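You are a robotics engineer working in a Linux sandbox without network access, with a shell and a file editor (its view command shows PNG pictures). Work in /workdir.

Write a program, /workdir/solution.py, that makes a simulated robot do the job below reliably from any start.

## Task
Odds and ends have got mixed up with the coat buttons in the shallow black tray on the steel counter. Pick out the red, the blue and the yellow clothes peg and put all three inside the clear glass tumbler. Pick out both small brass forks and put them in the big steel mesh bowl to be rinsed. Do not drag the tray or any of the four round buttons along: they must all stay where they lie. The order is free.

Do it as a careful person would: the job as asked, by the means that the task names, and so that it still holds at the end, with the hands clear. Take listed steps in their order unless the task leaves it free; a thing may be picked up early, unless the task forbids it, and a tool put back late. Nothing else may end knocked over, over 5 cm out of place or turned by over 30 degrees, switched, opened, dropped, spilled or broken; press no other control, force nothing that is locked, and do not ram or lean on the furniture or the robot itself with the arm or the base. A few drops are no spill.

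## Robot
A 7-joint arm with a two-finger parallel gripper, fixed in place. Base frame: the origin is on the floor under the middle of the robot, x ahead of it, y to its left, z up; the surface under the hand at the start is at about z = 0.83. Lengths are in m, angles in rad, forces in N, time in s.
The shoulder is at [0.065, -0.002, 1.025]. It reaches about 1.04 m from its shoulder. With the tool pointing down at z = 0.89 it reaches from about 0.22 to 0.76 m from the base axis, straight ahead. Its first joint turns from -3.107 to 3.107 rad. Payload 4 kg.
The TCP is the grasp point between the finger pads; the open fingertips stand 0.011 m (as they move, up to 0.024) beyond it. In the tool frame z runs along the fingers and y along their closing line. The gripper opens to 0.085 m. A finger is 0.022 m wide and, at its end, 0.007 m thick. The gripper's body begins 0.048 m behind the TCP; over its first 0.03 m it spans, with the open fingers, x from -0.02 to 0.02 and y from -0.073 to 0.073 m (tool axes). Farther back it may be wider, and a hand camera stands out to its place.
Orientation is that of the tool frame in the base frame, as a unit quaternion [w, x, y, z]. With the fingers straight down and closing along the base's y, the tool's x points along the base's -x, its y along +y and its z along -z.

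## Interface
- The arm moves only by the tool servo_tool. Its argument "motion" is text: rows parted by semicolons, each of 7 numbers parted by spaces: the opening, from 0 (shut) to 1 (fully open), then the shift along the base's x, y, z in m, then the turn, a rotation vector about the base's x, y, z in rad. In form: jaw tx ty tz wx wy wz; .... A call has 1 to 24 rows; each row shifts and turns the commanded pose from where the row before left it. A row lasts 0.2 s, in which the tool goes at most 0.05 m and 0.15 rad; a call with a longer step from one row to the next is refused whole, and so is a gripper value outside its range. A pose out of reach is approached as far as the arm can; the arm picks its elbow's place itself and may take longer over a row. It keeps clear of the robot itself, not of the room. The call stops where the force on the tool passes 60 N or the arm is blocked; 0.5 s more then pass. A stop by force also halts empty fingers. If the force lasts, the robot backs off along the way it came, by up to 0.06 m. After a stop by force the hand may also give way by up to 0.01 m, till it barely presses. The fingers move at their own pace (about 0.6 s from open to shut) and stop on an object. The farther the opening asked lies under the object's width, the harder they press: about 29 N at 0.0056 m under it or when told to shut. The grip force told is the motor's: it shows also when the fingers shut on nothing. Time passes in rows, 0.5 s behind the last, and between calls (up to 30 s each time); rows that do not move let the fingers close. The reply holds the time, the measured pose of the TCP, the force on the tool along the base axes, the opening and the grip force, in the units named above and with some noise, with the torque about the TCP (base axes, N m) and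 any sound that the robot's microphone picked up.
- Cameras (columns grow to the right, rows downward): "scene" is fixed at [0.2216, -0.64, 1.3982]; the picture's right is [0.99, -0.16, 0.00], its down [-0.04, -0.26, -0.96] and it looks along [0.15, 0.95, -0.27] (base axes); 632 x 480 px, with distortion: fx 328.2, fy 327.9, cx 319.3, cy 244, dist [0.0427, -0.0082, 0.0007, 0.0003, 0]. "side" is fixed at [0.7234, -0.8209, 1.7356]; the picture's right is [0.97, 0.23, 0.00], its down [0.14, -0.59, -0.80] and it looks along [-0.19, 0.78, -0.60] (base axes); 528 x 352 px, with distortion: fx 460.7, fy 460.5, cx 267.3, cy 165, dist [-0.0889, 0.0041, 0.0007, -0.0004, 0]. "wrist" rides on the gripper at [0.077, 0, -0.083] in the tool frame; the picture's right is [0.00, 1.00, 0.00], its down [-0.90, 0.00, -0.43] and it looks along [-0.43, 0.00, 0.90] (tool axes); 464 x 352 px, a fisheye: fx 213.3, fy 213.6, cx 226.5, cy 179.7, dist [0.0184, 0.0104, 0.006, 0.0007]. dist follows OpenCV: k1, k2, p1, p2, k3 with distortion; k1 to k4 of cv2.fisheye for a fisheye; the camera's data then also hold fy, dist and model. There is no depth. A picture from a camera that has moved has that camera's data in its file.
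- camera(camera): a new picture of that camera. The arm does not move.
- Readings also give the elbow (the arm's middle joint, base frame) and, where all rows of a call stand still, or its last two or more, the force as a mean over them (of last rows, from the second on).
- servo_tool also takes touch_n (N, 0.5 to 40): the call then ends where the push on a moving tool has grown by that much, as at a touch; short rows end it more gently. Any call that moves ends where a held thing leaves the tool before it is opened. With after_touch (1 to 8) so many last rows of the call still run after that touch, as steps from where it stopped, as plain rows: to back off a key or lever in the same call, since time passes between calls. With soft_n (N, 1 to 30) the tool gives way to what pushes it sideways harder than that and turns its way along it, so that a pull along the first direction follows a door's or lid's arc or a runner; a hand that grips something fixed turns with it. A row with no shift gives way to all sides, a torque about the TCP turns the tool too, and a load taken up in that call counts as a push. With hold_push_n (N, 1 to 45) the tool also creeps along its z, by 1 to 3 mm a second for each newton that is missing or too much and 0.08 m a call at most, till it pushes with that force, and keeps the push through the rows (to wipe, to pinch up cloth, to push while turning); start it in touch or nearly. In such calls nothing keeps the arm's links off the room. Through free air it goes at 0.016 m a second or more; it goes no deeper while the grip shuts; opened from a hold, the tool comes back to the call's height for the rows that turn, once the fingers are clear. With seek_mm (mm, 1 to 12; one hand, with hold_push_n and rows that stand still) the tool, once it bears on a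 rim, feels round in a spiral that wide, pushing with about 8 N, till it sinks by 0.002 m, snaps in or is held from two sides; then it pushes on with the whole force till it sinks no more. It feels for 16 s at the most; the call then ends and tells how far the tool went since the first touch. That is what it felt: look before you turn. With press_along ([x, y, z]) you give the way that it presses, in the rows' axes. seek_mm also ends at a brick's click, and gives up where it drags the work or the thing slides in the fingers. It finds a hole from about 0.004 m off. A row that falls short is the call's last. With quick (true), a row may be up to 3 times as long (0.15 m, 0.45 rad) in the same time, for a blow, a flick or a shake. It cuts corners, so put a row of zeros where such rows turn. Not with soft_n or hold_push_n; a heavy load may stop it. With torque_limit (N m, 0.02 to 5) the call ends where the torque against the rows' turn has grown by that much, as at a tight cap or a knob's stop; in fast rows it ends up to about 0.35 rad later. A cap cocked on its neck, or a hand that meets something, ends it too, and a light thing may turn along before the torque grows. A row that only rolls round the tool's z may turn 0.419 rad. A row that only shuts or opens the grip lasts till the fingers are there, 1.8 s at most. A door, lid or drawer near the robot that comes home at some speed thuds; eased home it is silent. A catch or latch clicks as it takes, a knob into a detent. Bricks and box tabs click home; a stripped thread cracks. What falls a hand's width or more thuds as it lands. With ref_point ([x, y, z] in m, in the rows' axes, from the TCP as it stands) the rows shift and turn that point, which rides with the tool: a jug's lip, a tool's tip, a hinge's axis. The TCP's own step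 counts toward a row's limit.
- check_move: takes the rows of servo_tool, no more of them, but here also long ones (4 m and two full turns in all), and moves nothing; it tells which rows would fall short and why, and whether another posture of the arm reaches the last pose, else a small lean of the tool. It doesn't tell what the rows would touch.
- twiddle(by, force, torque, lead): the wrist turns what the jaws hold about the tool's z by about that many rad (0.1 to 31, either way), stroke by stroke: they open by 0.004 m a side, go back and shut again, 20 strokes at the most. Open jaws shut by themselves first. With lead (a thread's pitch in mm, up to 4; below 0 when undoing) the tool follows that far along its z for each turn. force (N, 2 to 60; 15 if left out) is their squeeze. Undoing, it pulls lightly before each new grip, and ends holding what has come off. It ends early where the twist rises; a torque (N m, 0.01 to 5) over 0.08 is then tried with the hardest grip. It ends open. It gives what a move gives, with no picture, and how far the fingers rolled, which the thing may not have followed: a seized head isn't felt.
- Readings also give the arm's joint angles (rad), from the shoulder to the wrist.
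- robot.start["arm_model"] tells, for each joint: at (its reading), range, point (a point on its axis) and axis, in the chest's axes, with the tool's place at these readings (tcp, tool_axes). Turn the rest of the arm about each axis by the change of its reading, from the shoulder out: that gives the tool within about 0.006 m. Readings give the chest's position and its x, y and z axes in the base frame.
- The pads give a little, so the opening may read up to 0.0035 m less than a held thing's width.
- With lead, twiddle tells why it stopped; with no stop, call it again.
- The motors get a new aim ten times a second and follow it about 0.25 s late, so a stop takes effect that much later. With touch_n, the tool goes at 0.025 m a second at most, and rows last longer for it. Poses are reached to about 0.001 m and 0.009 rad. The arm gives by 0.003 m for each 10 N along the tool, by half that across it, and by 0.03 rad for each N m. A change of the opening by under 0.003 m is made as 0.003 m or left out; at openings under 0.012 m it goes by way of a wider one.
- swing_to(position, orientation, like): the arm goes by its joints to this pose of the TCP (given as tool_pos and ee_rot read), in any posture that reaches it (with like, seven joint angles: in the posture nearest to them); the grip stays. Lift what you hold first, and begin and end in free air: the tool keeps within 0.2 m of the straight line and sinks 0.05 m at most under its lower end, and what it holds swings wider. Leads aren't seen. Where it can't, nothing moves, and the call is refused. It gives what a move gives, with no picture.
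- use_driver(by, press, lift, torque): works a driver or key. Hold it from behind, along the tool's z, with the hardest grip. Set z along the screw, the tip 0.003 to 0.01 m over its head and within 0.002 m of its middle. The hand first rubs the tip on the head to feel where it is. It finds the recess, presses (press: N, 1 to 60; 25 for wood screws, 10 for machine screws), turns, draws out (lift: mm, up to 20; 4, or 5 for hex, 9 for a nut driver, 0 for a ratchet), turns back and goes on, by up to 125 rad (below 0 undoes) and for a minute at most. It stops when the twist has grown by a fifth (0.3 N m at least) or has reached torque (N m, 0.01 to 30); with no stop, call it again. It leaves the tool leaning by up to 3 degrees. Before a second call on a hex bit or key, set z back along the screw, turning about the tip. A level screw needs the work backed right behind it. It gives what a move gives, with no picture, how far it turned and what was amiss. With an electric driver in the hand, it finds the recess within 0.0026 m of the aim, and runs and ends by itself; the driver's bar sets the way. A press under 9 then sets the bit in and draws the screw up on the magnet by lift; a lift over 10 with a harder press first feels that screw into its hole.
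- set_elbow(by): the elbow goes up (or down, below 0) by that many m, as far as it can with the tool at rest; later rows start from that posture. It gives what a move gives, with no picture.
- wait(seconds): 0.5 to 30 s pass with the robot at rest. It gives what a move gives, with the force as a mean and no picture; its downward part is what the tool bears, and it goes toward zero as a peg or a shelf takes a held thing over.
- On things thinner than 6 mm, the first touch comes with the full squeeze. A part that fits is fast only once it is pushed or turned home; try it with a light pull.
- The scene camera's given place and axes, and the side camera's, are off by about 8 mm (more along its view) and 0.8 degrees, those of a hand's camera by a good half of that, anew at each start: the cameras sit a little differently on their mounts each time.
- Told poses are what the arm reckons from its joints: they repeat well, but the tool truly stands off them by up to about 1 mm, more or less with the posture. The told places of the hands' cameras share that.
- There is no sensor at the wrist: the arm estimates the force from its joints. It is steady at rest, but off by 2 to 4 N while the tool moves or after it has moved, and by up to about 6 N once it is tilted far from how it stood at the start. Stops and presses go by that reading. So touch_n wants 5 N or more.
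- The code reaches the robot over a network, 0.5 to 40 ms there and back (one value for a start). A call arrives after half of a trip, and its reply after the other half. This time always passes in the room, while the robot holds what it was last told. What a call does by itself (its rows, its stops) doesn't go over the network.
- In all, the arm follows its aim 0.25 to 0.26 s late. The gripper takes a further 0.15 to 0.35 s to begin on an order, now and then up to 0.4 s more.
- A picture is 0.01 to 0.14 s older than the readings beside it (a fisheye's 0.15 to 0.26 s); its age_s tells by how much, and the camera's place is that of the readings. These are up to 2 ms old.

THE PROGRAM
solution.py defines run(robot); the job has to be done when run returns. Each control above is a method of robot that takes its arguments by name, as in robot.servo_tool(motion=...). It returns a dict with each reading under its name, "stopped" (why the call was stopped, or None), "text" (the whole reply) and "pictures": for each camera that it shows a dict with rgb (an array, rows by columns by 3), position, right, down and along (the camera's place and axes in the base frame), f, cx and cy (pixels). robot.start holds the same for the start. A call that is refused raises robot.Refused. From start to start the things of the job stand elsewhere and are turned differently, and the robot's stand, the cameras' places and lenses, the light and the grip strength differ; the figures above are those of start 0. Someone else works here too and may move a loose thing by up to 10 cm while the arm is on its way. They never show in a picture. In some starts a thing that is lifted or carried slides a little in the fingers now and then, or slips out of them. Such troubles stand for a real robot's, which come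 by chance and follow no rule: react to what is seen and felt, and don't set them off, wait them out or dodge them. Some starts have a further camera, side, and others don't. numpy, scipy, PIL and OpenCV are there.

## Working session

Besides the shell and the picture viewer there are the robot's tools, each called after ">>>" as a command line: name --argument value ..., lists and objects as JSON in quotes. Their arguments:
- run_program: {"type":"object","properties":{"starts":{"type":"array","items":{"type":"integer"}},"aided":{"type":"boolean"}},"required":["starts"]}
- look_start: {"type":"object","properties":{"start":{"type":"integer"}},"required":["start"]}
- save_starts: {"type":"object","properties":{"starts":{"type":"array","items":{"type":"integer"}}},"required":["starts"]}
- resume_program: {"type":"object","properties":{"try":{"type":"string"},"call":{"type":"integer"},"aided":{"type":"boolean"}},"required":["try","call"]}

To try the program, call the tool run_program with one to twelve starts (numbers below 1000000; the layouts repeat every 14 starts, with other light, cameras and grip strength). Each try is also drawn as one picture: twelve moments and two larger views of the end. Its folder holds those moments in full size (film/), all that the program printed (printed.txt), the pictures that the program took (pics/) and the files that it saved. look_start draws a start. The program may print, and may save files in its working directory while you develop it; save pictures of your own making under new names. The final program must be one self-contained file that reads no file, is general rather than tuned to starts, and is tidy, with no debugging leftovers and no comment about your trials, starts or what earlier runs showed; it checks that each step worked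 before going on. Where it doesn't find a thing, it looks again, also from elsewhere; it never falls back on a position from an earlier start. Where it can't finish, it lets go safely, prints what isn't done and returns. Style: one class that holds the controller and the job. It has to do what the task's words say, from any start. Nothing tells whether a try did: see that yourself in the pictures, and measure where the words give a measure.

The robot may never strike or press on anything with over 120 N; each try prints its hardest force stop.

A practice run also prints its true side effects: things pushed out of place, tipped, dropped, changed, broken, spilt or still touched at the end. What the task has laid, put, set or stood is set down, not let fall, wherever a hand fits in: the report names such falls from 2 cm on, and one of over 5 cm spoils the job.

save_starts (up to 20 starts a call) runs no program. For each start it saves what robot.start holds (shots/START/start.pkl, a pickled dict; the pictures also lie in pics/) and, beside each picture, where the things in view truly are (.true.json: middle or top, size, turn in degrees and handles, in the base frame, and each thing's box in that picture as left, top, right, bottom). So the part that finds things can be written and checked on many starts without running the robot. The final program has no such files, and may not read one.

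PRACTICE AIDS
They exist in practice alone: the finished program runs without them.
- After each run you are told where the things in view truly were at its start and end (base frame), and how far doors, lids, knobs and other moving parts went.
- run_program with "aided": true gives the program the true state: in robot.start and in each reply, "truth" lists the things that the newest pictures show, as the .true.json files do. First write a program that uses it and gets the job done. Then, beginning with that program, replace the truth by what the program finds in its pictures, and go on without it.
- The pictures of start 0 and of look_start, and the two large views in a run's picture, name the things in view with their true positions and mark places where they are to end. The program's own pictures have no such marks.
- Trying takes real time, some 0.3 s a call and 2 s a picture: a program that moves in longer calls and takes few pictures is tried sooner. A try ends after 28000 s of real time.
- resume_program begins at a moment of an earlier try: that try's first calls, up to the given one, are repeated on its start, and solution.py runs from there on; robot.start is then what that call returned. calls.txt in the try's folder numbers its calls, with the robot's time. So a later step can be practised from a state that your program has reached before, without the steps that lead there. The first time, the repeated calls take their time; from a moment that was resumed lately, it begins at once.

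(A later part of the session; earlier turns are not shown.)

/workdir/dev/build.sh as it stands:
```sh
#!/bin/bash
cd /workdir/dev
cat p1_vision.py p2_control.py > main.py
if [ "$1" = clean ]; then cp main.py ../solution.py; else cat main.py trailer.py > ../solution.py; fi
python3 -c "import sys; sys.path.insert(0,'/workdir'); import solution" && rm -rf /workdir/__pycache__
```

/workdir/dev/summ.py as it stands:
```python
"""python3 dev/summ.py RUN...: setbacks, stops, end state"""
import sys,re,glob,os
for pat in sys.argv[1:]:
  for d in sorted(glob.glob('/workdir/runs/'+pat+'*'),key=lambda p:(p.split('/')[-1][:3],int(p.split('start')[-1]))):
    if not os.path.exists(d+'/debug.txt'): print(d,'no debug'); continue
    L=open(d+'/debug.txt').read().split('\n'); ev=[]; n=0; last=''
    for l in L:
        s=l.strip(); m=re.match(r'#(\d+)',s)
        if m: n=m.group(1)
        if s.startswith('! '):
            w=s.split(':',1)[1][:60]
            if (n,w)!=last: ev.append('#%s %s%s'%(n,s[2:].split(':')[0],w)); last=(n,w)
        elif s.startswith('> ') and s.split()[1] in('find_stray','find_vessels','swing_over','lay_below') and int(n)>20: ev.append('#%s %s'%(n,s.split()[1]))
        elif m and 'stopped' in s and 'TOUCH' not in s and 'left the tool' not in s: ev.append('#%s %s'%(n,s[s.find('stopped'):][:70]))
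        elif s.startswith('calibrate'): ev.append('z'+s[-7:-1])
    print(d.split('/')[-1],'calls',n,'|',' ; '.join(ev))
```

>>> run_program --starts '[66,67,68,69]'

```text
start 66: the program ran to its end; ended at 241 s after 179 calls; force stops 0; side effects: none; picture: runs/044_start66/film.png
truly, at the start (base frame, m): red clothes peg middle [0.459, 0.112, 0.839], turned -45.0 degrees; glass tumbler middle [0.627, -0.096, 0.885], turned -7.0 degrees; blue clothes peg middle [0.531, 0.049, 0.839], turned 45.0 degrees; yellow clothes peg middle [0.577, 0.229, 0.839], turned 45.0 degrees; brass fruit fork middle [0.636, 0.177, 0.836], turned -15.0 degrees; mesh rinsing bowl middle [0.329, 0.329, 0.893], turned -45.0 degrees; brass fruit fork middle [0.548, 0.145, 0.836], turned -45.0 degrees; grey coat button middle [0.47, 0.06, 0.837], turned -45.0 degrees; white coat button middle [0.488, 0.156, 0.837], turned -45.0 degrees; brown coat button middle [0.608, 0.135, 0.837], turned -45.0 degrees; green coat button middle [0.633, 0.23, 0.837], turned -45.0 degrees; small brown pot lid middle [0.495, 0.509, 1.072], turned -45.0 degrees; small brown pot middle [0.495, 0.509, 1.006], turned -45.0 degrees; chilli flakes jar middle [0.633, 0.449, 1.182], turned -65.0 degrees; vacuum flask cap middle [0.665, 0.396, 1.075], turned -45.0 degrees; roasted sesame jar middle [0.679, 0.403, 1.182], turned -57.0 degrees
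truly, at the end (base frame, m): red clothes peg middle [0.638, -0.106, 0.871], turned 122.0 degrees; glass tumbler middle [0.627, -0.096, 0.885], turned -7.0 degrees; blue clothes peg middle [0.633, -0.079, 0.871], turned -175.0 degrees; yellow clothes peg middle [0.616, -0.085, 0.871], turned 159.0 degrees; brass fruit fork middle [0.317, 0.307, 0.837], turned -16.0 degrees; mesh rinsing bowl middle [0.329, 0.329, 0.893], turned -45.0 degrees; brass fruit fork middle [0.367, 0.333, 0.837], turned -45.0 degrees; grey coat button middle [0.47, 0.06, 0.837], turned -45.0 degrees; white coat button middle [0.488, 0.156, 0.837], turned -45.0 degrees; brown coat button middle [0.608, 0.135, 0.837], turned -45.0 degrees; green coat button middle [0.633, 0.23, 0.837], turned -45.0 degrees; yellow clothes peg one arm middle [0.613, -0.097, 0.872], turned to -0.0 degrees (shut 0.0, open 24.0); red clothes peg one arm middle [0.626, -0.107, 0.872], turned to -0.0 degrees (shut 0.0, open 24.0); blue clothes peg one arm middle [0.634, -0.092, 0.872], turned to -0.0 degrees (shut 0.0, open 24.0); pink scouring wad middle [0.752, -0.231, 0.858]; dish soap block middle [0.799, -0.106, 0.848], turned -45.0 degrees
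truly, parts that move: red clothes peg one arm turns from 0 (shut) to 24 (open) degrees: -0 at the start, -0 to -0 on the way, -0 at the end; blue clothes peg one arm turns from 0 (shut) to 24 (open) degrees: -0 at the start, -0 to -0 on the way, -0 at the end; yellow clothes peg one arm turns from 0 (shut) to 24 (open) degrees: -0 at the start, -0 to -0 on the way, -0 at the end
Setback: it slipped out of the fingers
Done.

start 67: the program ran to its end; ended at 237 s after 166 calls; force stops 0; side effects: none; picture: runs/044_start67/film.png
truly, at the start (base frame, m): red clothes peg middle [0.494, 0.077, 0.839], turned -45.0 degrees; glass tumbler middle [0.697, -0.053, 0.885], turned -161.0 degrees; blue clothes peg middle [0.567, 0.013, 0.839], turned 45.0 degrees; yellow clothes peg middle [0.613, 0.194, 0.839], turned 45.0 degrees; brass fruit fork middle [0.672, 0.142, 0.836], turned -15.0 degrees; mesh rinsing bowl middle [0.364, 0.294, 0.893], turned -45.0 degrees; brass fruit fork middle [0.583, 0.11, 0.836], turned -45.0 degrees; grey coat button middle [0.506, 0.025, 0.837], turned -45.0 degrees; white coat button middle [0.523, 0.12, 0.837], turned -45.0 degrees; brown coat button middle [0.643, 0.099, 0.837], turned -45.0 degrees; green coat button middle [0.668, 0.195, 0.837], turned -45.0 degrees; red clothes peg one arm middle [0.502, 0.087, 0.839], turned to -0.0 degrees (shut 0.0, open 24.0); blue clothes peg one arm middle [0.557, 0.021, 0.839], turned to -0.0 degrees (shut 0.0, open 24.0); baking tray middle [0.583, 0.11, 0.842], turned 45.0 degrees; yellow clothes peg one arm middle [0.603, 0.201, 0.839], turned to -0.0 degrees (shut 0.0, open 24.0)
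truly, at the end (base frame, m): red clothes peg middle [0.687, -0.044, 0.871], turned 51.0 degrees; glass tumbler middle [0.696, -0.053, 0.885], turned -161.0 degrees; blue clothes peg middle [0.698, -0.053, 0.871], turned 168.0 degrees; yellow clothes peg middle [0.712, -0.044, 0.871], turned 169.0 degrees; brass fruit fork middle [0.351, 0.27, 0.837], turned -15.0 degrees; mesh rinsing bowl middle [0.364, 0.294, 0.893], turned -45.0 degrees; brass fruit fork middle [0.378, 0.313, 0.837], turned -45.0 degrees; grey coat button middle [0.506, 0.025, 0.837], turned -45.0 degrees; white coat button middle [0.523, 0.12, 0.837], turned -45.0 degrees; brown coat button middle [0.643, 0.099, 0.837], turned -45.0 degrees; green coat button middle [0.668, 0.195, 0.837], turned -45.0 degrees; red clothes peg one arm middle [0.685, -0.056, 0.872], turned to -0.0 degrees (shut 0.0, open 24.0); blue clothes peg one arm middle [0.696, -0.065, 0.873], turned to -0.0 degrees (shut 0.0, open 24.0); yellow clothes peg one arm middle [0.71, -0.055, 0.873], turned to -0.0 degrees (shut 0.0, open 24.0); baking tray middle [0.583, 0.11, 0.842], turned 45.0 degrees; dish soap block middle [0.834, -0.141, 0.848], turned -45.0 degrees
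truly, parts that move: red clothes peg one arm turns from 0 (shut) to 24 (open) degrees: -0 at the start, -0 to -0 on the way, -0 at the end; blue clothes peg one arm turns from 0 (shut) to 24 (open) degrees: -0 at the start, -0 to -0 on the way, -0 at the end; yellow clothes peg one arm turns from 0 (shut) to 24 (open) degrees: -0 at the start, -0 to -0 on the way, -0 at the end
Done.

start 68: the program ran to its end; ended at 228 s after 161 calls; force stops 0; side effects: none; picture: runs/044_start68/film.png
truly, at the start (base frame, m): red clothes peg middle [0.494, 0.077, 0.839], turned -45.0 degrees; glass tumbler middle [0.721, -0.081, 0.885], turned -24.0 degrees; blue clothes peg middle [0.567, 0.013, 0.839], turned 45.0 degrees; yellow clothes peg middle [0.613, 0.194, 0.839], turned 45.0 degrees; brass fruit fork middle [0.672, 0.142, 0.836], turned -15.0 degrees; mesh rinsing bowl middle [0.364, 0.294, 0.893], turned -45.0 degrees; brass fruit fork middle [0.583, 0.11, 0.836], turned -45.0 degrees; grey coat button middle [0.506, 0.025, 0.837], turned -45.0 degrees; white coat button middle [0.523, 0.12, 0.837], turned -45.0 degrees; brown coat button middle [0.643, 0.099, 0.837], turned -45.0 degrees; green coat button middle [0.668, 0.195, 0.837], turned -45.0 degrees; red clothes peg one arm middle [0.502, 0.087, 0.839], turned to -0.0 degrees (shut 0.0, open 24.0); blue clothes peg one arm middle [0.557, 0.021, 0.839], turned to -0.0 degrees (shut 0.0, open 24.0); baking tray middle [0.583, 0.11, 0.842], turned 45.0 degrees; yellow clothes peg one arm middle [0.603, 0.201, 0.839], turned to -0.0 degrees (shut 0.0, open 24.0)
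truly, at the end (base frame, m): red clothes peg middle [0.725, -0.066, 0.871], turned 128.0 degrees; glass tumbler middle [0.721, -0.081, 0.885], turned -25.0 degrees; blue clothes peg middle [0.713, -0.075, 0.871], turned 141.0 degrees; yellow clothes peg middle [0.73, -0.086, 0.871], turned 142.0 degrees; brass fruit fork middle [0.352, 0.273, 0.837], turned -15.0 degrees; mesh rinsing bowl middle [0.364, 0.294, 0.893], turned -45.0 degrees; brass fruit fork middle [0.378, 0.314, 0.837], turned -46.0 degrees; grey coat button middle [0.506, 0.025, 0.837], turned -45.0 degrees; white coat button middle [0.523, 0.12, 0.837], turned -45.0 degrees; brown coat button middle [0.643, 0.099, 0.837], turned -45.0 degrees; green coat button middle [0.668, 0.195, 0.837], turned -45.0 degrees; blue clothes peg one arm middle [0.712, -0.087, 0.872], turned to -0.0 degrees (shut 0.0, open 24.0); yellow clothes peg one arm middle [0.723, -0.095, 0.872], turned to -0.0 degrees (shut 0.0, open 24.0); red clothes peg one arm middle [0.734, -0.073, 0.872], turned to -0.0 degrees (shut 0.0, open 24.0); dish soap block middle [0.834, -0.141, 0.848], turned -45.0 degrees; soap dish middle [0.834, -0.141, 0.838], turned -45.0 degrees
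truly, parts that move: red clothes peg one arm turns from 0 (shut) to 24 (open) degrees: -0 at the start, -0 to -0 on the way, -0 at the end; blue clothes peg one arm turns from 0 (shut) to 24 (open) degrees: -0 at the start, -0 to -0 on the way, -0 at the end; yellow clothes peg one arm turns from 0 (shut) to 24 (open) degrees: -0 at the start, -0 to -0 on the way, -0 at the end
Done.

start 69: the program ran to its end; ended at 264 s after 193 calls; force stops 0; side effects: none; picture: runs/044_start69/film.png
truly, at the start (base frame, m): red clothes peg middle [0.494, 0.077, 0.839], turned -45.0 degrees; glass tumbler middle [0.702, -0.124, 0.885], turned 110.0 degrees; blue clothes peg middle [0.567, 0.013, 0.839], turned 45.0 degrees; yellow clothes peg middle [0.613, 0.193, 0.839], turned 45.0 degrees; brass fruit fork middle [0.672, 0.141, 0.836], turned -15.0 degrees; mesh rinsing bowl middle [0.364, 0.293, 0.893], turned -45.0 degrees; brass fruit fork middle [0.583, 0.11, 0.836], turned -45.0 degrees; grey coat button middle [0.506, 0.025, 0.837], turned -45.0 degrees; white coat button middle [0.523, 0.12, 0.837], turned -45.0 degrees; brown coat button middle [0.643, 0.099, 0.837], turned -45.0 degrees; green coat button middle [0.668, 0.194, 0.837], turned -45.0 degrees; small brown pot lid middle [0.53, 0.474, 1.072], turned -45.0 degrees; small brown pot middle [0.53, 0.474, 1.006], turned -45.0 degrees; steel plate middle [0.53, 0.474, 0.961], turned -45.0 degrees; white stew pot lid middle [0.237, 0.647, 1.026], turned -40.0 degrees; back right burner knob middle [0.034, 0.279, 0.804], turned to 0.0 degrees (shut 0.0, open 160.0)
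truly, at the end (base frame, m): red clothes peg middle [0.69, -0.118, 0.871], turned -48.0 degrees; glass tumbler middle [0.702, -0.124, 0.885], turned 110.0 degrees; blue clothes peg middle [0.715, -0.131, 0.871], turned -69.0 degrees; yellow clothes peg middle [0.715, -0.116, 0.871], turned -69.0 degrees; brass fruit fork middle [0.356, 0.267, 0.837], turned -7.0 degrees; mesh rinsing bowl middle [0.364, 0.293, 0.893], turned -45.0 degrees; brass fruit fork middle [0.376, 0.314, 0.837], turned -44.0 degrees; grey coat button middle [0.506, 0.025, 0.837], turned -45.0 degrees; white coat button middle [0.523, 0.12, 0.837], turned -45.0 degrees; brown coat button middle [0.643, 0.099, 0.837], turned -45.0 degrees; green coat button middle [0.668, 0.194, 0.837], turned -45.0 degrees; red clothes peg one arm middle [0.688, -0.129, 0.872], turned to -0.0 degrees (shut 0.0, open 24.0); blue clothes peg one arm middle [0.704, -0.136, 0.872], turned to -0.0 degrees (shut 0.0, open 24.0); yellow clothes peg one arm middle [0.705, -0.11, 0.872], turned to -0.0 degrees (shut 0.0, open 24.0); pink scouring wad middle [0.787, -0.267, 0.858]; dish soap block middle [0.834, -0.141, 0.848], turned -45.0 degrees
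truly, parts that move: back right burner knob turns from 0 (shut) to 160 (open) degrees: 0 at the start, 0 to 0 on the way, 0 at the end; red clothes peg one arm turns from 0 (shut) to 24 (open) degrees: -0 at the start, -0 to -0 on the way, -0 at the end; blue clothes peg one arm turns from 0 (shut) to 24 (open) degrees: -0 at the start, -0 to -0 on the way, -0 at the end; yellow clothes peg one arm turns from 0 (shut) to 24 (open) degrees: -0 at the start, -0 to -0 on the way, -0 at the end
Setback: it slipped out of the fingers
Setback: it slipped out of the fingers
Done.
```

```bash
cd /workdir && python3 dev/summ.py 044 && diff dev/p2_v38.bak dev/p2_control.py | tail -50 && tail -3 solution.py
```

```text
044_start66 calls 179 | z0.8287 ; #62 bowl_fork Setback('it slipped out of the fingers')
044_start67 calls 166 | z0.8294 ; #72 swing_over ; #121 swing_over
044_start68 calls 161 | z0.8299 ; #72 swing_over
044_start69 calls 193 | z0.8313 ; #60 approach Setback('it slipped out of the fingers') ; #85 swing_over ; #117 pick Setback('it slipped out of the fingers')
147c147
<         """Parts the fingers and lifts them clear."""
---
>         """Parts the fingers and lifts them clear, unless they are high up already."""
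150c150
<         if self.pose().place[2] < self.counter + 0.2:
---
>         if self.pose().place[2] < self.counter + CLUTTER:
403c403,407
<     def close_on(self, grasp):
---
>     def over_floor(self, pose):
>         """A pose that was planned by sight, raised to suit the floor as it has been felt."""
>         return raised(pose, np.median(self.floor_errors) + 0.001)
> 
>     def close_on(self, grasp, thin):
406c410
<         Upright they feel for the floor; leaning they go by what they have felt before.
---
>         For a thin thing upright fingers feel for the floor; otherwise they go by what they have felt before.
409,411c413,414
<         error, upright = np.median(self.floor_errors), not grasp.pose.lean.any()
<         goal = raised(grasp.pose, error + 0.001)
<         left = self.feel_for(goal) if upright else self.lower(goal)
---
>         goal, feeling = self.over_floor(grasp.pose), thin and not grasp.pose.lean.any()
>         left = self.feel_for(goal) if feeling else self.lower(goal)
413c416
<         if touched or upright:
---
>         if touched or feeling:
419,420c422,423
<         if holding and touched and upright:
<             self.floor_errors.append(error + left + 0.0025)
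---
>         if holding and touched and feeling:
>             self.floor_errors.append(np.median(self.floor_errors) + left + 0.0025)
426c429
<         if not self.close_on(grasp):
---
>         if not self.close_on(grasp, thin=thing.kind == "brass"):
444c447
<         if self.feel_for(goal) > 0.025:
---
>         if self.feel_for(self.over_floor(goal)) > 0.025:
    except Exception: _w(_tb.format_exc()); print(_tb.format_exc()[-400:])
    _w('cpu %.0f' % (_time.process_time() - t0))
    _pk.dump(_views, open('views.pkl', 'wb'))
```

```bash
cd /workdir && grep -n -B6 -A22 "! bowl_fork" runs/044_start66/debug.txt | cut -c1-200 | head -40; cp dev/p2_control.py dev/p2_v44.bak; dev/build.sh clean && tail -4 solution.py && grep -c "" solution.py && grep -n -i -E "open\(|pickle|debug|truth|trial|start [0-9]" solution.py; awk 'length>120' solution.py | wc -l
```

```text
143-  #61 look
144-  > still_at  view61 bowl_support [0.3265 0.3292 0.8287]
145-    find_round bowl_support -> (([0.3310 0.3262 0.8287], 0.3596))
146-    find_round bowl_support -> (([0.3310 0.3262 0.8287], 0.3596))
147-  < [0.3310 0.3262 0.8287]
148-  #62 servo4 t86.7 [0.3153, 0.3064, 0.8893] F[-0.5, 0.1, -0.7] w0.0000 g22 q[1.3, 0.4, 0.6, 1.9, -0.3, 0.9, -0.8] stopped in row 4: the held thing left the tool
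149:! bowl_fork: Setback('it slipped out of the fingers')
150-> let_go 
151-  > release 
152-    #63 servo1 t87.8 [0.3153, 0.3064, 0.8893] F[-0.5, 0.0, -0.6] w0.0199 g0 q[1.3, 0.4, 0.6, 1.9, -0.3, 0.9, -0.8] 
153-    #64 servo5 t89.3 [0.3155, 0.3063, 0.9396] F[-1.0, 0.3, -0.2] w0.0199 g0 q[1.3, 0.4, 0.6, 1.8, -0.2, 1.0, -0.9] 
154-> inspect_tray  0.0000
155-  > approach  (P([0.5011 0.0991 1.0409] 45 25) ..18)
156-    #66 servo15 t92.8 [0.5022, 0.0989, 1.0406] F[-1.7, -1.4, -0.2] w0.0847 g0 q[0.3, 0.1, 0.3, 1.8, -0.5, 0.9, 1.0] 
157-  < P([0.5011 0.0991 1.0409] 45 25)
158-  #67 look
159-  fit_tray  -> (tray([0.5470 0.1440 0.8287] 45 L320 W240), 0.6077)
160-  find_things view67 brass -> (brass([0.3561 0.3449 0.8347] -45 L96 W10))
161-  find_things view67 blue -> (blue([0.5260 0.0500 0.8382] 44 L74 W27))
162-  find_things view67 yellow -> (yellow([0.5734 0.2329 0.8382] 45 L74 W27))
163-  find_things view67 red -> (red([0.4616 0.1159 0.8382] -45 L73 W26))
164-> inspect_bowl  [0.3265 0.3292 0.8287] 0.0000
165-  > approach  (P([0.2919 0.2945 1.0366] 45 17) ..18)
166-    #69 servo9 t96.0 [0.2907, 0.2953, 1.0367] F[-0.4, -0.5, -0.5] w0.0847 g0 q[0.7, -0.0, -0.2, 2.0, 0.1, 0.9, -0.2] 
167-  < P([0.2919 0.2945 1.0366] 45 17)
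168-  #70 look
169-  find_round bowl_support -> (([0.3275 0.3302 0.8287], 0.5384))
170-  find_things view70 brass -> (brass([0.3676 0.3329 0.8357] -44 L120 W11), brass([0.3182 0.3114 0.8357] -15 L119 W11))
171-< True


def run(robot):
    Sorter(robot).work()
1211
0
```

>>> run_program --starts '[70,71,72,73,75,76,77,78,79,88]'

```text
start 70: the program ran to its end; ended at 303 s after 215 calls; force stops 0; side effects: none; picture: runs/045_start70/film.png
truly, at the start (base frame, m): red clothes peg middle [0.494, 0.077, 0.839], turned -45.0 degrees; glass tumbler middle [0.749, -0.06, 0.885], turned -44.0 degrees; blue clothes peg middle [0.567, 0.013, 0.839], turned 45.0 degrees; yellow clothes peg middle [0.613, 0.194, 0.839], turned 45.0 degrees; brass fruit fork middle [0.672, 0.142, 0.836], turned -15.0 degrees; mesh rinsing bowl middle [0.364, 0.294, 0.893], turned -45.0 degrees; brass fruit fork middle [0.583, 0.11, 0.836], turned -45.0 degrees; grey coat button middle [0.506, 0.025, 0.837], turned -45.0 degrees; white coat button middle [0.523, 0.12, 0.837], turned -45.0 degrees; brown coat button middle [0.643, 0.099, 0.837], turned -45.0 degrees; green coat button middle [0.668, 0.195, 0.837], turned -45.0 degrees; red clothes peg one arm middle [0.502, 0.087, 0.839], turned to -0.0 degrees (shut 0.0, open 24.0); small brown pot lid middle [0.53, 0.474, 1.072], turned -45.0 degrees; small brown pot middle [0.53, 0.474, 1.006], turned -45.0 degrees; baking tray middle [0.583, 0.11, 0.842], turned 45.0 degrees; steel plate middle [0.53, 0.474, 0.961], turned -45.0 degrees
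truly, at the end (base frame, m): red clothes peg middle [0.759, -0.07, 0.871], turned 98.0 degrees; glass tumbler middle [0.749, -0.06, 0.885], turned -45.0 degrees; blue clothes peg middle [0.756, -0.05, 0.871], turned -133.0 degrees; yellow clothes peg middle [0.751, -0.062, 0.871], turned -115.0 degrees; brass fruit fork middle [0.351, 0.268, 0.837], turned -15.0 degrees; mesh rinsing bowl middle [0.364, 0.294, 0.893], turned -45.0 degrees; brass fruit fork middle [0.376, 0.315, 0.837], turned -45.0 degrees; grey coat button middle [0.506, 0.025, 0.837], turned -45.0 degrees; white coat button middle [0.523, 0.12, 0.837], turned -45.0 degrees; brown coat button middle [0.643, 0.099, 0.837], turned -45.0 degrees; green coat button middle [0.668, 0.195, 0.837], turned -45.0 degrees; yellow clothes peg one arm middle [0.74, -0.056, 0.873], turned to -0.0 degrees (shut 0.0, open 24.0); red clothes peg one arm middle [0.747, -0.075, 0.872], turned to -0.0 degrees (shut 0.0, open 24.0); blue clothes peg one arm middle [0.747, -0.042, 0.873], turned to -0.0 degrees (shut 0.0, open 24.0); dish soap block middle [0.834, -0.141, 0.848], turned -45.0 degrees; soap dish middle [0.834, -0.141, 0.838], turned -45.0 degrees
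truly, parts that move: red clothes peg one arm turns from 0 (shut) to 24 (open) degrees: -0 at the start, -0 to -0 on the way, -0 at the end; blue clothes peg one arm turns from 0 (shut) to 24 (open) degrees: -0 at the start, -0 to -0 on the way, -0 at the end; yellow clothes peg one arm turns from 0 (shut) to 24 (open) degrees: -0 at the start, -0 to -0 on the way, -0 at the end
Setback: the fingers did not get hold of it
Setback: it slipped out of the fingers
Done.

start 71: the program ran to its end; ended at 215 s after 157 calls; force stops 0; side effects: none; picture: runs/045_start71/film.png
truly, at the start (base frame, m): red clothes peg middle [0.494, 0.077, 0.839], turned -45.0 degrees; glass tumbler middle [0.675, -0.13, 0.885], turned 123.0 degrees; blue clothes peg middle [0.567, 0.013, 0.839], turned 45.0 degrees; yellow clothes peg middle [0.613, 0.194, 0.839], turned 45.0 degrees; brass fruit fork middle [0.672, 0.142, 0.836], turned -15.0 degrees; mesh rinsing bowl middle [0.364, 0.294, 0.893], turned -45.0 degrees; brass fruit fork middle [0.583, 0.11, 0.836], turned -45.0 degrees; grey coat button middle [0.506, 0.025, 0.837], turned -45.0 degrees; white coat button middle [0.523, 0.12, 0.837], turned -45.0 degrees; brown coat button middle [0.643, 0.099, 0.837], turned -45.0 degrees; green coat button middle [0.668, 0.195, 0.837], turned -45.0 degrees; red clothes peg one arm middle [0.502, 0.087, 0.839], turned to -0.0 degrees (shut 0.0, open 24.0); blue clothes peg one arm middle [0.557, 0.021, 0.839], turned to -0.0 degrees (shut 0.0, open 24.0); baking tray middle [0.583, 0.11, 0.842], turned 45.0 degrees
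truly, at the end (base frame, m): red clothes peg middle [0.683, -0.132, 0.905], turned 127.0 degrees; glass tumbler middle [0.675, -0.13, 0.885], turned 123.0 degrees; blue clothes peg middle [0.685, -0.134, 0.871], turned 146.0 degrees; yellow clothes peg middle [0.67, -0.115, 0.871], turned -53.0 degrees; brass fruit fork middle [0.354, 0.274, 0.837], turned -15.0 degrees; mesh rinsing bowl middle [0.364, 0.294, 0.893], turned -45.0 degrees; brass fruit fork middle [0.379, 0.314, 0.837], turned -45.0 degrees; grey coat button middle [0.506, 0.025, 0.837], turned -45.0 degrees; white coat button middle [0.523, 0.12, 0.837], turned -45.0 degrees; brown coat button middle [0.643, 0.099, 0.837], turned -45.0 degrees; green coat button middle [0.668, 0.195, 0.837], turned -45.0 degrees; red clothes peg one arm middle [0.674, -0.14, 0.906], turned to -0.0 degrees (shut 0.0, open 24.0); yellow clothes peg one arm middle [0.661, -0.122, 0.872], turned to -0.0 degrees (shut 0.0, open 24.0); blue clothes peg one arm middle [0.678, -0.145, 0.873], turned to -0.0 degrees (shut 0.0, open 24.0); pink scouring wad middle [0.787, -0.267, 0.858]; dish soap block middle [0.834, -0.141, 0.848], turned -45.0 degrees
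truly, parts that move: red clothes peg one arm turns from 0 (shut) to 24 (open) degrees: -0 at the start, -0 to -0 on the way, -0 at the end; blue clothes peg one arm turns from 0 (shut) to 24 (open) degrees: -0 at the start, -0 to -0 on the way, -0 at the end; yellow clothes peg one arm turns from 0 (shut) to 24 (open) degrees: -0 at the start, -0 to -0 on the way, -0 at the end
Done.

start 72: the program ran to its end; ended at 234 s after 164 calls; force stops 0; side effects: none; picture: runs/045_start72/film.png
truly, at the start (base frame, m): red clothes peg middle [0.459, 0.112, 0.839], turned -45.0 degrees; glass tumbler middle [0.704, 0.013, 0.885], turned -1.0 degrees; blue clothes peg middle [0.531, 0.049, 0.839], turned 45.0 degrees; yellow clothes peg middle [0.577, 0.229, 0.839], turned 45.0 degrees; brass fruit fork middle [0.636, 0.177, 0.836], turned -15.0 degrees; mesh rinsing bowl middle [0.329, 0.329, 0.893], turned -45.0 degrees; brass fruit fork middle [0.548, 0.145, 0.836], turned -45.0 degrees; grey coat button middle [0.47, 0.06, 0.837], turned -45.0 degrees; white coat button middle [0.488, 0.156, 0.837], turned -45.0 degrees; brown coat button middle [0.608, 0.134, 0.837], turned -45.0 degrees; green coat button middle [0.633, 0.23, 0.837], turned -45.0 degrees; small brown pot lid middle [0.495, 0.509, 1.072], turned -45.0 degrees; small brown pot middle [0.495, 0.509, 1.006], turned -45.0 degrees; chilli flakes jar middle [0.633, 0.449, 1.182], turned -65.0 degrees; steel plate middle [0.495, 0.509, 0.961], turned -45.0 degrees; vacuum flask cap middle [0.665, 0.396, 1.075], turned -45.0 degrees
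truly, at the end (base frame, m): red clothes peg middle [0.712, 0.026, 0.871], turned 98.0 degrees; glass tumbler middle [0.704, 0.013, 0.885], turned -1.0 degrees; blue clothes peg middle [0.699, 0.022, 0.871], turned 165.0 degrees; yellow clothes peg middle [0.706, 0.011, 0.871], turned 165.0 degrees; brass fruit fork middle [0.318, 0.308, 0.837], turned -15.0 degrees; mesh rinsing bowl middle [0.329, 0.329, 0.893], turned -45.0 degrees; brass fruit fork middle [0.342, 0.349, 0.837], turned -45.0 degrees; grey coat button middle [0.47, 0.06, 0.837], turned -45.0 degrees; white coat button middle [0.488, 0.156, 0.837], turned -45.0 degrees; brown coat button middle [0.608, 0.134, 0.837], turned -45.0 degrees; green coat button middle [0.633, 0.23, 0.837], turned -45.0 degrees; blue clothes peg one arm middle [0.69, 0.014, 0.872], turned to -0.0 degrees (shut 0.0, open 24.0); yellow clothes peg one arm middle [0.698, 0.002, 0.872], turned to -0.0 degrees (shut 0.0, open 24.0); red clothes peg one arm middle [0.718, 0.015, 0.872], turned to -0.0 degrees (shut 0.0, open 24.0); dish soap block middle [0.799, -0.106, 0.848], turned -45.0 degrees; baking tray middle [0.548, 0.145, 0.842], turned 45.0 degrees
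truly, parts that move: red clothes peg one arm turns from 0 (shut) to 24 (open) degrees: -0 at the start, -0 to -0 on the way, -0 at the end; blue clothes peg one arm turns from 0 (shut) to 24 (open) degrees: -0 at the start, -0 to -0 on the way, -0 at the end; yellow clothes peg one arm turns from 0 (shut) to 24 (open) degrees: -0 at the start, -0 to -0 on the way, -0 at the end
Done.

start 73: the program ran to its end; ended at 226 s after 163 calls; force stops 0; side effects: none; picture: runs/045_start73/film.png
truly, at the start (base frame, m): red clothes peg middle [0.404, -0.345, 0.839], turned -90.0 degrees; glass tumbler middle [0.362, -0.601, 0.885], turned -135.0 degrees; blue clothes peg middle [0.41, -0.441, 0.839], turned 0.0 degrees; yellow clothes peg middle [0.57, -0.346, 0.839], turned 0.0 degrees; brass fruit fork middle [0.575, -0.425, 0.836], turned -60.0 degrees; mesh rinsing bowl middle [0.465, -0.1, 0.893], turned -90.0 degrees; brass fruit fork middle [0.49, -0.385, 0.836], turned -90.0 degrees; grey coat button middle [0.375, -0.39, 0.837], turned -90.0 degrees; white coat button middle [0.455, -0.335, 0.837], turned -90.0 degrees; brown coat button middle [0.525, -0.435, 0.837], turned -90.0 degrees; green coat button middle [0.61, -0.385, 0.837], turned -90.0 degrees; red clothes peg one arm middle [0.416, -0.344, 0.839], turned to -0.0 degrees (shut 0.0, open 24.0); blue clothes peg one arm middle [0.409, -0.429, 0.839], turned to -0.0 degrees (shut 0.0, open 24.0); baking tray middle [0.49, -0.385, 0.842], turned 0.0 degrees; yellow clothes peg one arm middle [0.569, -0.334, 0.839], turned to -0.0 degrees (shut 0.0, open 24.0); vacuum flask cap middle [0.75, -0.29, 1.075], turned -90.0 degrees
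truly, at the end (base frame, m): red clothes peg middle [0.36, -0.616, 0.871], turned -72.0 degrees; glass tumbler middle [0.362, -0.601, 0.885], turned -135.0 degrees; blue clothes peg middle [0.377, -0.595, 0.871], turned 21.0 degrees; yellow clothes peg middle [0.366, -0.587, 0.871], turned 20.0 degrees; brass fruit fork middle [0.485, -0.081, 0.837], turned -60.0 degrees; mesh rinsing bowl middle [0.465, -0.1, 0.893], turned -90.0 degrees; brass fruit fork middle [0.44, -0.093, 0.837], turned -89.0 degrees; grey coat button middle [0.375, -0.39, 0.837], turned -90.0 degrees; white coat button middle [0.455, -0.335, 0.837], turned -90.0 degrees; brown coat button middle [0.525, -0.435, 0.837], turned -90.0 degrees; green coat button middle [0.61, -0.385, 0.837], turned -90.0 degrees; yellow clothes peg one arm middle [0.357, -0.595, 0.872], turned to -0.0 degrees (shut 0.0, open 24.0); red clothes peg one arm middle [0.35, -0.61, 0.872], turned to -0.0 degrees (shut 0.0, open 24.0); blue clothes peg one arm middle [0.367, -0.602, 0.872], turned to -0.0 degrees (shut 0.0, open 24.0); pink scouring wad middle [0.368, -0.796, 0.858]; dish soap block middle [0.49, -0.74, 0.848], turned -90.0 degrees
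truly, parts that move: red clothes peg one arm turns from 0 (shut) to 24 (open) degrees: -0 at the start, -0 to -0 on the way, -0 at the end; blue clothes peg one arm turns from 0 (shut) to 24 (open) degrees: -0 at the start, -0 to -0 on the way, -0 at the end; yellow clothes peg one arm turns from 0 (shut) to 24 (open) degrees: -0 at the start, -0 to -0 on the way, -0 at the end
Done.

start 75: the program ran to its end; ended at 304 s after 217 calls; force stops 0; side effects: none; picture: runs/045_start75/film.png
truly, at the start (base frame, m): red clothes peg middle [0.459, 0.112, 0.839], turned -45.0 degrees; glass tumbler middle [0.597, -0.076, 0.885], turned -57.0 degrees; blue clothes peg middle [0.531, 0.049, 0.839], turned 45.0 degrees; yellow clothes peg middle [0.577, 0.229, 0.839], turned 45.0 degrees; brass fruit fork middle [0.636, 0.177, 0.836], turned -15.0 degrees; mesh rinsing bowl middle [0.329, 0.329, 0.893], turned -45.0 degrees; brass fruit fork middle [0.548, 0.145, 0.836], turned -45.0 degrees; grey coat button middle [0.47, 0.06, 0.837], turned -45.0 degrees; white coat button middle [0.488, 0.156, 0.837], turned -45.0 degrees; brown coat button middle [0.608, 0.135, 0.837], turned -45.0 degrees; green coat button middle [0.633, 0.23, 0.837], turned -45.0 degrees; small brown pot lid middle [0.495, 0.509, 1.072], turned -45.0 degrees; small brown pot middle [0.495, 0.509, 1.006], turned -45.0 degrees; steel plate middle [0.495, 0.509, 0.961], turned -45.0 degrees; red clothes peg one arm middle [0.466, 0.122, 0.839], turned to -0.0 degrees (shut 0.0, open 24.0); chilli flakes jar middle [0.633, 0.449, 1.182], turned -65.0 degrees
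truly, at the end (base frame, m): red clothes peg middle [0.608, -0.086, 0.871], turned 103.0 degrees; glass tumbler middle [0.597, -0.076, 0.885], turned -57.0 degrees; blue clothes peg middle [0.599, -0.061, 0.871], turned 65.0 degrees; yellow clothes peg middle [0.581, -0.073, 0.871], turned 30.0 degrees; brass fruit fork middle [0.315, 0.305, 0.84], turned -47.0 degrees; mesh rinsing bowl middle [0.329, 0.329, 0.893], turned -45.0 degrees; brass fruit fork middle [0.343, 0.352, 0.837], turned -45.0 degrees; grey coat button middle [0.47, 0.06, 0.837], turned -45.0 degrees; white coat button middle [0.488, 0.156, 0.837], turned -45.0 degrees; brown coat button middle [0.608, 0.135, 0.837], turned -45.0 degrees; green coat button middle [0.633, 0.23, 0.837], turned -45.0 degrees; yellow clothes peg one arm middle [0.587, -0.083, 0.873], turned to -0.0 degrees (shut 0.0, open 24.0); red clothes peg one arm middle [0.598, -0.092, 0.872], turned to -0.0 degrees (shut 0.0, open 24.0); blue clothes peg one arm middle [0.606, -0.071, 0.872], turned to -0.0 degrees (shut 0.0, open 24.0); baking tray middle [0.548, 0.145, 0.842], turned 45.0 degrees; pink scouring wad middle [0.752, -0.231, 0.858]
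truly, parts that move: red clothes peg one arm turns from 0 (shut) to 24 (open) degrees: -0 at the start, -0 to -0 on the way, -0 at the end; blue clothes peg one arm turns from 0 (shut) to 24 (open) degrees: -0 at the start, -0 to -0 on the way, -0 at the end; yellow clothes peg one arm turns from 0 (shut) to 24 (open) degrees: -0 at the start, -0 to -0 on the way, -0 at the end
Setback: it slipped out of the fingers
Setback: it slipped out of the fingers
Setback: it slipped out of the fingers
Done.

start 76: the program ran to its end; ended at 233 s after 169 calls; force stops 0; side effects: none; picture: runs/045_start76/film.png
truly, at the start (base frame, m): red clothes peg middle [0.404, -0.345, 0.839], turned -90.0 degrees; glass tumbler middle [0.391, -0.608, 0.885], turned -12.0 degrees; blue clothes peg middle [0.41, -0.441, 0.839], turned 0.0 degrees; yellow clothes peg middle [0.57, -0.346, 0.839], turned 0.0 degrees; brass fruit fork middle [0.575, -0.425, 0.836], turned -60.0 degrees; mesh rinsing bowl middle [0.465, -0.1, 0.893], turned -90.0 degrees; brass fruit fork middle [0.49, -0.385, 0.836], turned -90.0 degrees; grey coat button middle [0.375, -0.39, 0.837], turned -90.0 degrees; white coat button middle [0.455, -0.335, 0.837], turned -90.0 degrees; brown coat button middle [0.525, -0.435, 0.837], turned -90.0 degrees; green coat button middle [0.61, -0.385, 0.837], turned -90.0 degrees; small brown pot lid middle [0.71, -0.09, 1.072], turned -90.0 degrees; small brown pot middle [0.71, -0.09, 1.006], turned -90.0 degrees; steel plate middle [0.71, -0.09, 0.961], turned -90.0 degrees; chilli flakes jar middle [0.765, -0.23, 1.182], turned -110.0 degrees; vacuum flask cap middle [0.75, -0.29, 1.075], turned -90.0 degrees
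truly, at the end (base frame, m): red clothes peg middle [0.376, -0.611, 0.871], turned 149.0 degrees; glass tumbler middle [0.391, -0.608, 0.885], turned -12.0 degrees; blue clothes peg middle [0.408, -0.605, 0.871], turned 150.0 degrees; yellow clothes peg middle [0.394, -0.594, 0.871], turned -49.0 degrees; brass fruit fork middle [0.483, -0.087, 0.837], turned -61.0 degrees; mesh rinsing bowl middle [0.465, -0.1, 0.893], turned -90.0 degrees; brass fruit fork middle [0.439, -0.099, 0.837], turned -90.0 degrees; grey coat button middle [0.375, -0.39, 0.837], turned -90.0 degrees; white coat button middle [0.455, -0.335, 0.837], turned -90.0 degrees; brown coat button middle [0.525, -0.435, 0.837], turned -90.0 degrees; green coat button middle [0.61, -0.385, 0.837], turned -90.0 degrees; yellow clothes peg one arm middle [0.388, -0.604, 0.872], turned to -0.0 degrees (shut 0.0, open 24.0); red clothes peg one arm middle [0.384, -0.621, 0.872], turned to -0.0 degrees (shut 0.0, open 24.0); blue clothes peg one arm middle [0.403, -0.615, 0.873], turned to -0.0 degrees (shut 0.0, open 24.0); pink scouring wad middle [0.368, -0.795, 0.858]; dish soap block middle [0.49, -0.74, 0.848], turned -90.0 degrees
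truly, parts that move: red clothes peg one arm turns from 0 (shut) to 24 (open) degrees: -0 at the start, -0 to -0 on the way, -0 at the end; blue clothes peg one arm turns from 0 (shut) to 24 (open) degrees: -0 at the start, -0 to -0 on the way, -0 at the end; yellow clothes peg one arm turns from 0 (shut) to 24 (open) degrees: -0 at the start, -0 to -0 on the way, -0 at the end
Done.

start 77: the program ran to its end; ended at 218 s after 156 calls; force stops 0; side effects: none; picture: runs/045_start77/film.png
truly, at the start (base frame, m): red clothes peg middle [0.494, 0.077, 0.839], turned -45.0 degrees; glass tumbler middle [0.695, -0.138, 0.885], turned -133.0 degrees; blue clothes peg middle [0.567, 0.013, 0.839], turned 45.0 degrees; yellow clothes peg middle [0.613, 0.193, 0.839], turned 45.0 degrees; brass fruit fork middle [0.672, 0.141, 0.836], turned -15.0 degrees; mesh rinsing bowl middle [0.364, 0.293, 0.893], turned -45.0 degrees; brass fruit fork middle [0.583, 0.11, 0.836], turned -45.0 degrees; grey coat button middle [0.506, 0.025, 0.837], turned -45.0 degrees; white coat button middle [0.523, 0.12, 0.837], turned -45.0 degrees; brown coat button middle [0.643, 0.099, 0.837], turned -45.0 degrees; green coat button middle [0.668, 0.194, 0.837], turned -45.0 degrees; small brown pot lid middle [0.53, 0.474, 1.072], turned -45.0 degrees; small brown pot middle [0.53, 0.474, 1.006], turned -45.0 degrees; chilli flakes jar middle [0.668, 0.414, 1.182], turned -65.0 degrees; steel plate middle [0.53, 0.474, 0.961], turned -45.0 degrees; vacuum flask cap middle [0.7, 0.361, 1.075], turned -45.0 degrees
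truly, at the end (base frame, m): red clothes peg middle [0.703, -0.138, 0.887], turned 41.0 degrees; glass tumbler middle [0.695, -0.138, 0.885], turned -133.0 degrees; blue clothes peg middle [0.695, -0.126, 0.871], turned -27.0 degrees; yellow clothes peg middle [0.687, -0.142, 0.873], turned 29.0 degrees; brass fruit fork middle [0.353, 0.273, 0.837], turned -15.0 degrees; mesh rinsing bowl middle [0.364, 0.293, 0.893], turned -45.0 degrees; brass fruit fork middle [0.378, 0.311, 0.837], turned -45.0 degrees; grey coat button middle [0.506, 0.025, 0.837], turned -45.0 degrees; white coat button middle [0.523, 0.12, 0.837], turned -45.0 degrees; brown coat button middle [0.643, 0.099, 0.837], turned -45.0 degrees; green coat button middle [0.668, 0.194, 0.837], turned -45.0 degrees; red clothes peg one arm middle [0.692, -0.143, 0.885], turned to -0.0 degrees (shut 0.0, open 24.0); yellow clothes peg one arm middle [0.676, -0.147, 0.873], turned to -0.0 degrees (shut 0.0, open 24.0); blue clothes peg one arm middle [0.684, -0.13, 0.872], turned to -0.0 degrees (shut 0.0, open 24.0); pink scouring wad middle [0.787, -0.267, 0.858]; dish soap block middle [0.834, -0.141, 0.848], turned -45.0 degrees
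truly, parts that move: red clothes peg one arm turns from 0 (shut) to 24 (open) degrees: -0 at the start, -0 to -0 on the way, -0 at the end; blue clothes peg one arm turns from 0 (shut) to 24 (open) degrees: -0 at the start, -0 to -0 on the way, -0 at the end; yellow clothes peg one arm turns from 0 (shut) to 24 (open) degrees: -0 at the start, -0 to -0 on the way, -0 at the end
Done.

start 78: the program ran to its end; ended at 252 s after 179 calls; force stops 0; side effects: none; picture: runs/045_start78/film.png
truly, at the start (base frame, m): red clothes peg middle [0.404, -0.345, 0.839], turned -90.0 degrees; glass tumbler middle [0.345, -0.635, 0.885], turned 89.0 degrees; blue clothes peg middle [0.41, -0.441, 0.839], turned 0.0 degrees; yellow clothes peg middle [0.57, -0.346, 0.839], turned 0.0 degrees; brass fruit fork middle [0.575, -0.425, 0.836], turned -60.0 degrees; mesh rinsing bowl middle [0.465, -0.1, 0.893], turned -90.0 degrees; brass fruit fork middle [0.49, -0.385, 0.836], turned -90.0 degrees; grey coat button middle [0.375, -0.39, 0.837], turned -90.0 degrees; white coat button middle [0.455, -0.335, 0.837], turned -90.0 degrees; brown coat button middle [0.525, -0.435, 0.837], turned -90.0 degrees; green coat button middle [0.61, -0.385, 0.837], turned -90.0 degrees; white stew pot lid middle [0.625, 0.24, 1.026], turned -85.0 degrees; small brown pot lid middle [0.71, -0.09, 1.072], turned -90.0 degrees; small brown pot middle [0.71, -0.09, 1.006], turned -90.0 degrees; white stew pot middle [0.625, 0.24, 0.948], turned -85.0 degrees; steel plate middle [0.71, -0.09, 0.961], turned -90.0 degrees
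truly, at the end (base frame, m): red clothes peg middle [0.355, -0.623, 0.871], turned -85.0 degrees; glass tumbler middle [0.345, -0.635, 0.885], turned 89.0 degrees; blue clothes peg middle [0.343, -0.632, 0.871], turned -105.0 degrees; yellow clothes peg middle [0.344, -0.648, 0.871], turned -104.0 degrees; brass fruit fork middle [0.484, -0.084, 0.837], turned -60.0 degrees; mesh rinsing bowl middle [0.465, -0.1, 0.893], turned -90.0 degrees; brass fruit fork middle [0.44, -0.096, 0.837], turned -90.0 degrees; grey coat button middle [0.375, -0.39, 0.837], turned -90.0 degrees; white coat button middle [0.455, -0.335, 0.837], turned -90.0 degrees; brown coat button middle [0.525, -0.435, 0.837], turned -90.0 degrees; green coat button middle [0.61, -0.385, 0.837], turned -90.0 degrees; blue clothes peg one arm middle [0.331, -0.631, 0.872], turned to -0.0 degrees (shut 0.0, open 24.0); yellow clothes peg one arm middle [0.333, -0.643, 0.872], turned to -0.0 degrees (shut 0.0, open 24.0); red clothes peg one arm middle [0.356, -0.635, 0.872], turned to -0.0 degrees (shut 0.0, open 24.0); pink scouring wad middle [0.368, -0.796, 0.858]; dish soap block middle [0.49, -0.74, 0.848], turned -90.0 degrees
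truly, parts that move: red clothes peg one arm turns from 0 (shut) to 24 (open) degrees: -0 at the start, -0 to -0 on the way, -0 at the end; blue clothes peg one arm turns from 0 (shut) to 24 (open) degrees: -0 at the start, -0 to -0 on the way, -0 at the end; yellow clothes peg one arm turns from 0 (shut) to 24 (open) degrees: -0 at the start, -0 to -0 on the way, -0 at the end; back right burner knob turns from 0 (shut) to 160 (open) degrees: 0 at the start, 0 to 0 on the way, 0 at the end
Setback: the fingers did not get hold of it
Setback: the fingers did not get hold of it
Done.

start 79: the program ran to its end; ended at 229 s after 174 calls; force stops 0; side effects: none; picture: runs/045_start79/film.png
truly, at the start (base frame, m): red clothes peg middle [0.404, -0.345, 0.839], turned -90.0 degrees; glass tumbler middle [0.517, -0.633, 0.885], turned -10.0 degrees; blue clothes peg middle [0.41, -0.441, 0.839], turned 0.0 degrees; yellow clothes peg middle [0.57, -0.346, 0.839], turned 0.0 degrees; brass fruit fork middle [0.575, -0.425, 0.836], turned -60.0 degrees; mesh rinsing bowl middle [0.465, -0.1, 0.893], turned -90.0 degrees; brass fruit fork middle [0.49, -0.385, 0.836], turned -90.0 degrees; grey coat button middle [0.375, -0.39, 0.837], turned -90.0 degrees; white coat button middle [0.455, -0.335, 0.837], turned -90.0 degrees; brown coat button middle [0.525, -0.435, 0.837], turned -90.0 degrees; green coat button middle [0.61, -0.385, 0.837], turned -90.0 degrees; red clothes peg one arm middle [0.416, -0.344, 0.839], turned to -0.0 degrees (shut 0.0, open 24.0); blue clothes peg one arm middle [0.409, -0.429, 0.839], turned to -0.0 degrees (shut 0.0, open 24.0)
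truly, at the end (base frame, m): red clothes peg middle [0.532, -0.629, 0.871], turned -94.0 degrees; glass tumbler middle [0.517, -0.633, 0.885], turned -11.0 degrees; blue clothes peg middle [0.522, -0.62, 0.871], turned -130.0 degrees; yellow clothes peg middle [0.512, -0.645, 0.871], turned -95.0 degrees; brass fruit fork middle [0.484, -0.082, 0.837], turned -60.0 degrees; mesh rinsing bowl middle [0.465, -0.1, 0.893], turned -90.0 degrees; brass fruit fork middle [0.439, -0.093, 0.837], turned -90.0 degrees; grey coat button middle [0.375, -0.39, 0.837], turned -90.0 degrees; white coat button middle [0.455, -0.335, 0.837], turned -90.0 degrees; brown coat button middle [0.525, -0.435, 0.837], turned -90.0 degrees; green coat button middle [0.61, -0.385, 0.837], turned -90.0 degrees; yellow clothes peg one arm middle [0.504, -0.637, 0.872], turned to -0.0 degrees (shut 0.0, open 24.0); blue clothes peg one arm middle [0.518, -0.632, 0.872], turned to -0.0 degrees (shut 0.0, open 24.0); red clothes peg one arm middle [0.53, -0.641, 0.872], turned to -0.0 degrees (shut 0.0, open 24.0); dish soap block middle [0.49, -0.74, 0.848], turned -90.0 degrees; soap dish middle [0.49, -0.74, 0.838], turned -90.0 degrees
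truly, parts that move: red clothes peg one arm turns from 0 (shut) to 24 (open) degrees: -0 at the start, -0 to -0 on the way, -0 at the end; blue clothes peg one arm turns from 0 (shut) to 24 (open) degrees: -0 at the start, -0 to -0 on the way, -0 at the end; yellow clothes peg one arm turns from 0 (shut) to 24 (open) degrees: -0 at the start, -0 to -0 on the way, -0 at the end
Done.

start 88: the program ran to its end; ended at 232 s after 160 calls; force stops 0; side effects: none; picture: runs/045_start88/film.png
truly, at the start (base frame, m): red clothes peg middle [0.345, 0.404, 0.839], turned 0.0 degrees; glass tumbler middle [0.586, 0.34, 0.885], turned -85.0 degrees; blue clothes peg middle [0.441, 0.41, 0.839], turned 90.0 degrees; yellow clothes peg middle [0.346, 0.57, 0.839], turned 90.0 degrees; brass fruit fork middle [0.425, 0.575, 0.836], turned 30.0 degrees; mesh rinsing bowl middle [0.1, 0.465, 0.893], turned 0.0 degrees; brass fruit fork middle [0.385, 0.49, 0.836], turned 0.0 degrees; grey coat button middle [0.39, 0.375, 0.837], turned 0.0 degrees; white coat button middle [0.335, 0.455, 0.837], turned 0.0 degrees; brown coat button middle [0.435, 0.525, 0.837], turned 0.0 degrees; green coat button middle [0.385, 0.61, 0.837], turned 0.0 degrees
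truly, at the end (base frame, m): red clothes peg middle [0.584, 0.351, 0.871], turned -63.0 degrees; glass tumbler middle [0.586, 0.34, 0.885], turned -85.0 degrees; blue clothes peg middle [0.601, 0.348, 0.871], turned 157.0 degrees; yellow clothes peg middle [0.585, 0.341, 0.871], turned 172.0 degrees; brass fruit fork middle [0.106, 0.441, 0.837], turned 30.0 degrees; mesh rinsing bowl middle [0.1, 0.465, 0.893], turned 0.0 degrees; brass fruit fork middle [0.095, 0.487, 0.837], turned -1.0 degrees; grey coat button middle [0.39, 0.375, 0.837], turned 0.0 degrees; white coat button middle [0.335, 0.455, 0.837], turned 0.0 degrees; brown coat button middle [0.435, 0.525, 0.837], turned 0.0 degrees; green coat button middle [0.385, 0.61, 0.837], turned 0.0 degrees; yellow clothes peg one arm middle [0.583, 0.329, 0.873], turned to -0.0 degrees (shut 0.0, open 24.0); red clothes peg one arm middle [0.573, 0.345, 0.872], turned to -0.0 degrees (shut 0.0, open 24.0); blue clothes peg one arm middle [0.597, 0.337, 0.873], turned to -0.0 degrees (shut 0.0, open 24.0); pink scouring wad middle [0.795, 0.368, 0.858]; baking tray middle [0.385, 0.49, 0.842], turned 90.0 degrees
truly, parts that move: red clothes peg one arm turns from 0 (shut) to 24 (open) degrees: -0 at the start, -0 to -0 on the way, -0 at the end; blue clothes peg one arm turns from 0 (shut) to 24 (open) degrees: -0 at the start, -0 to -0 on the way, -0 at the end; yellow clothes peg one arm turns from 0 (shut) to 24 (open) degrees: -0 at the start, -0 to -0 on the way, -0 at the end
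Done.
```

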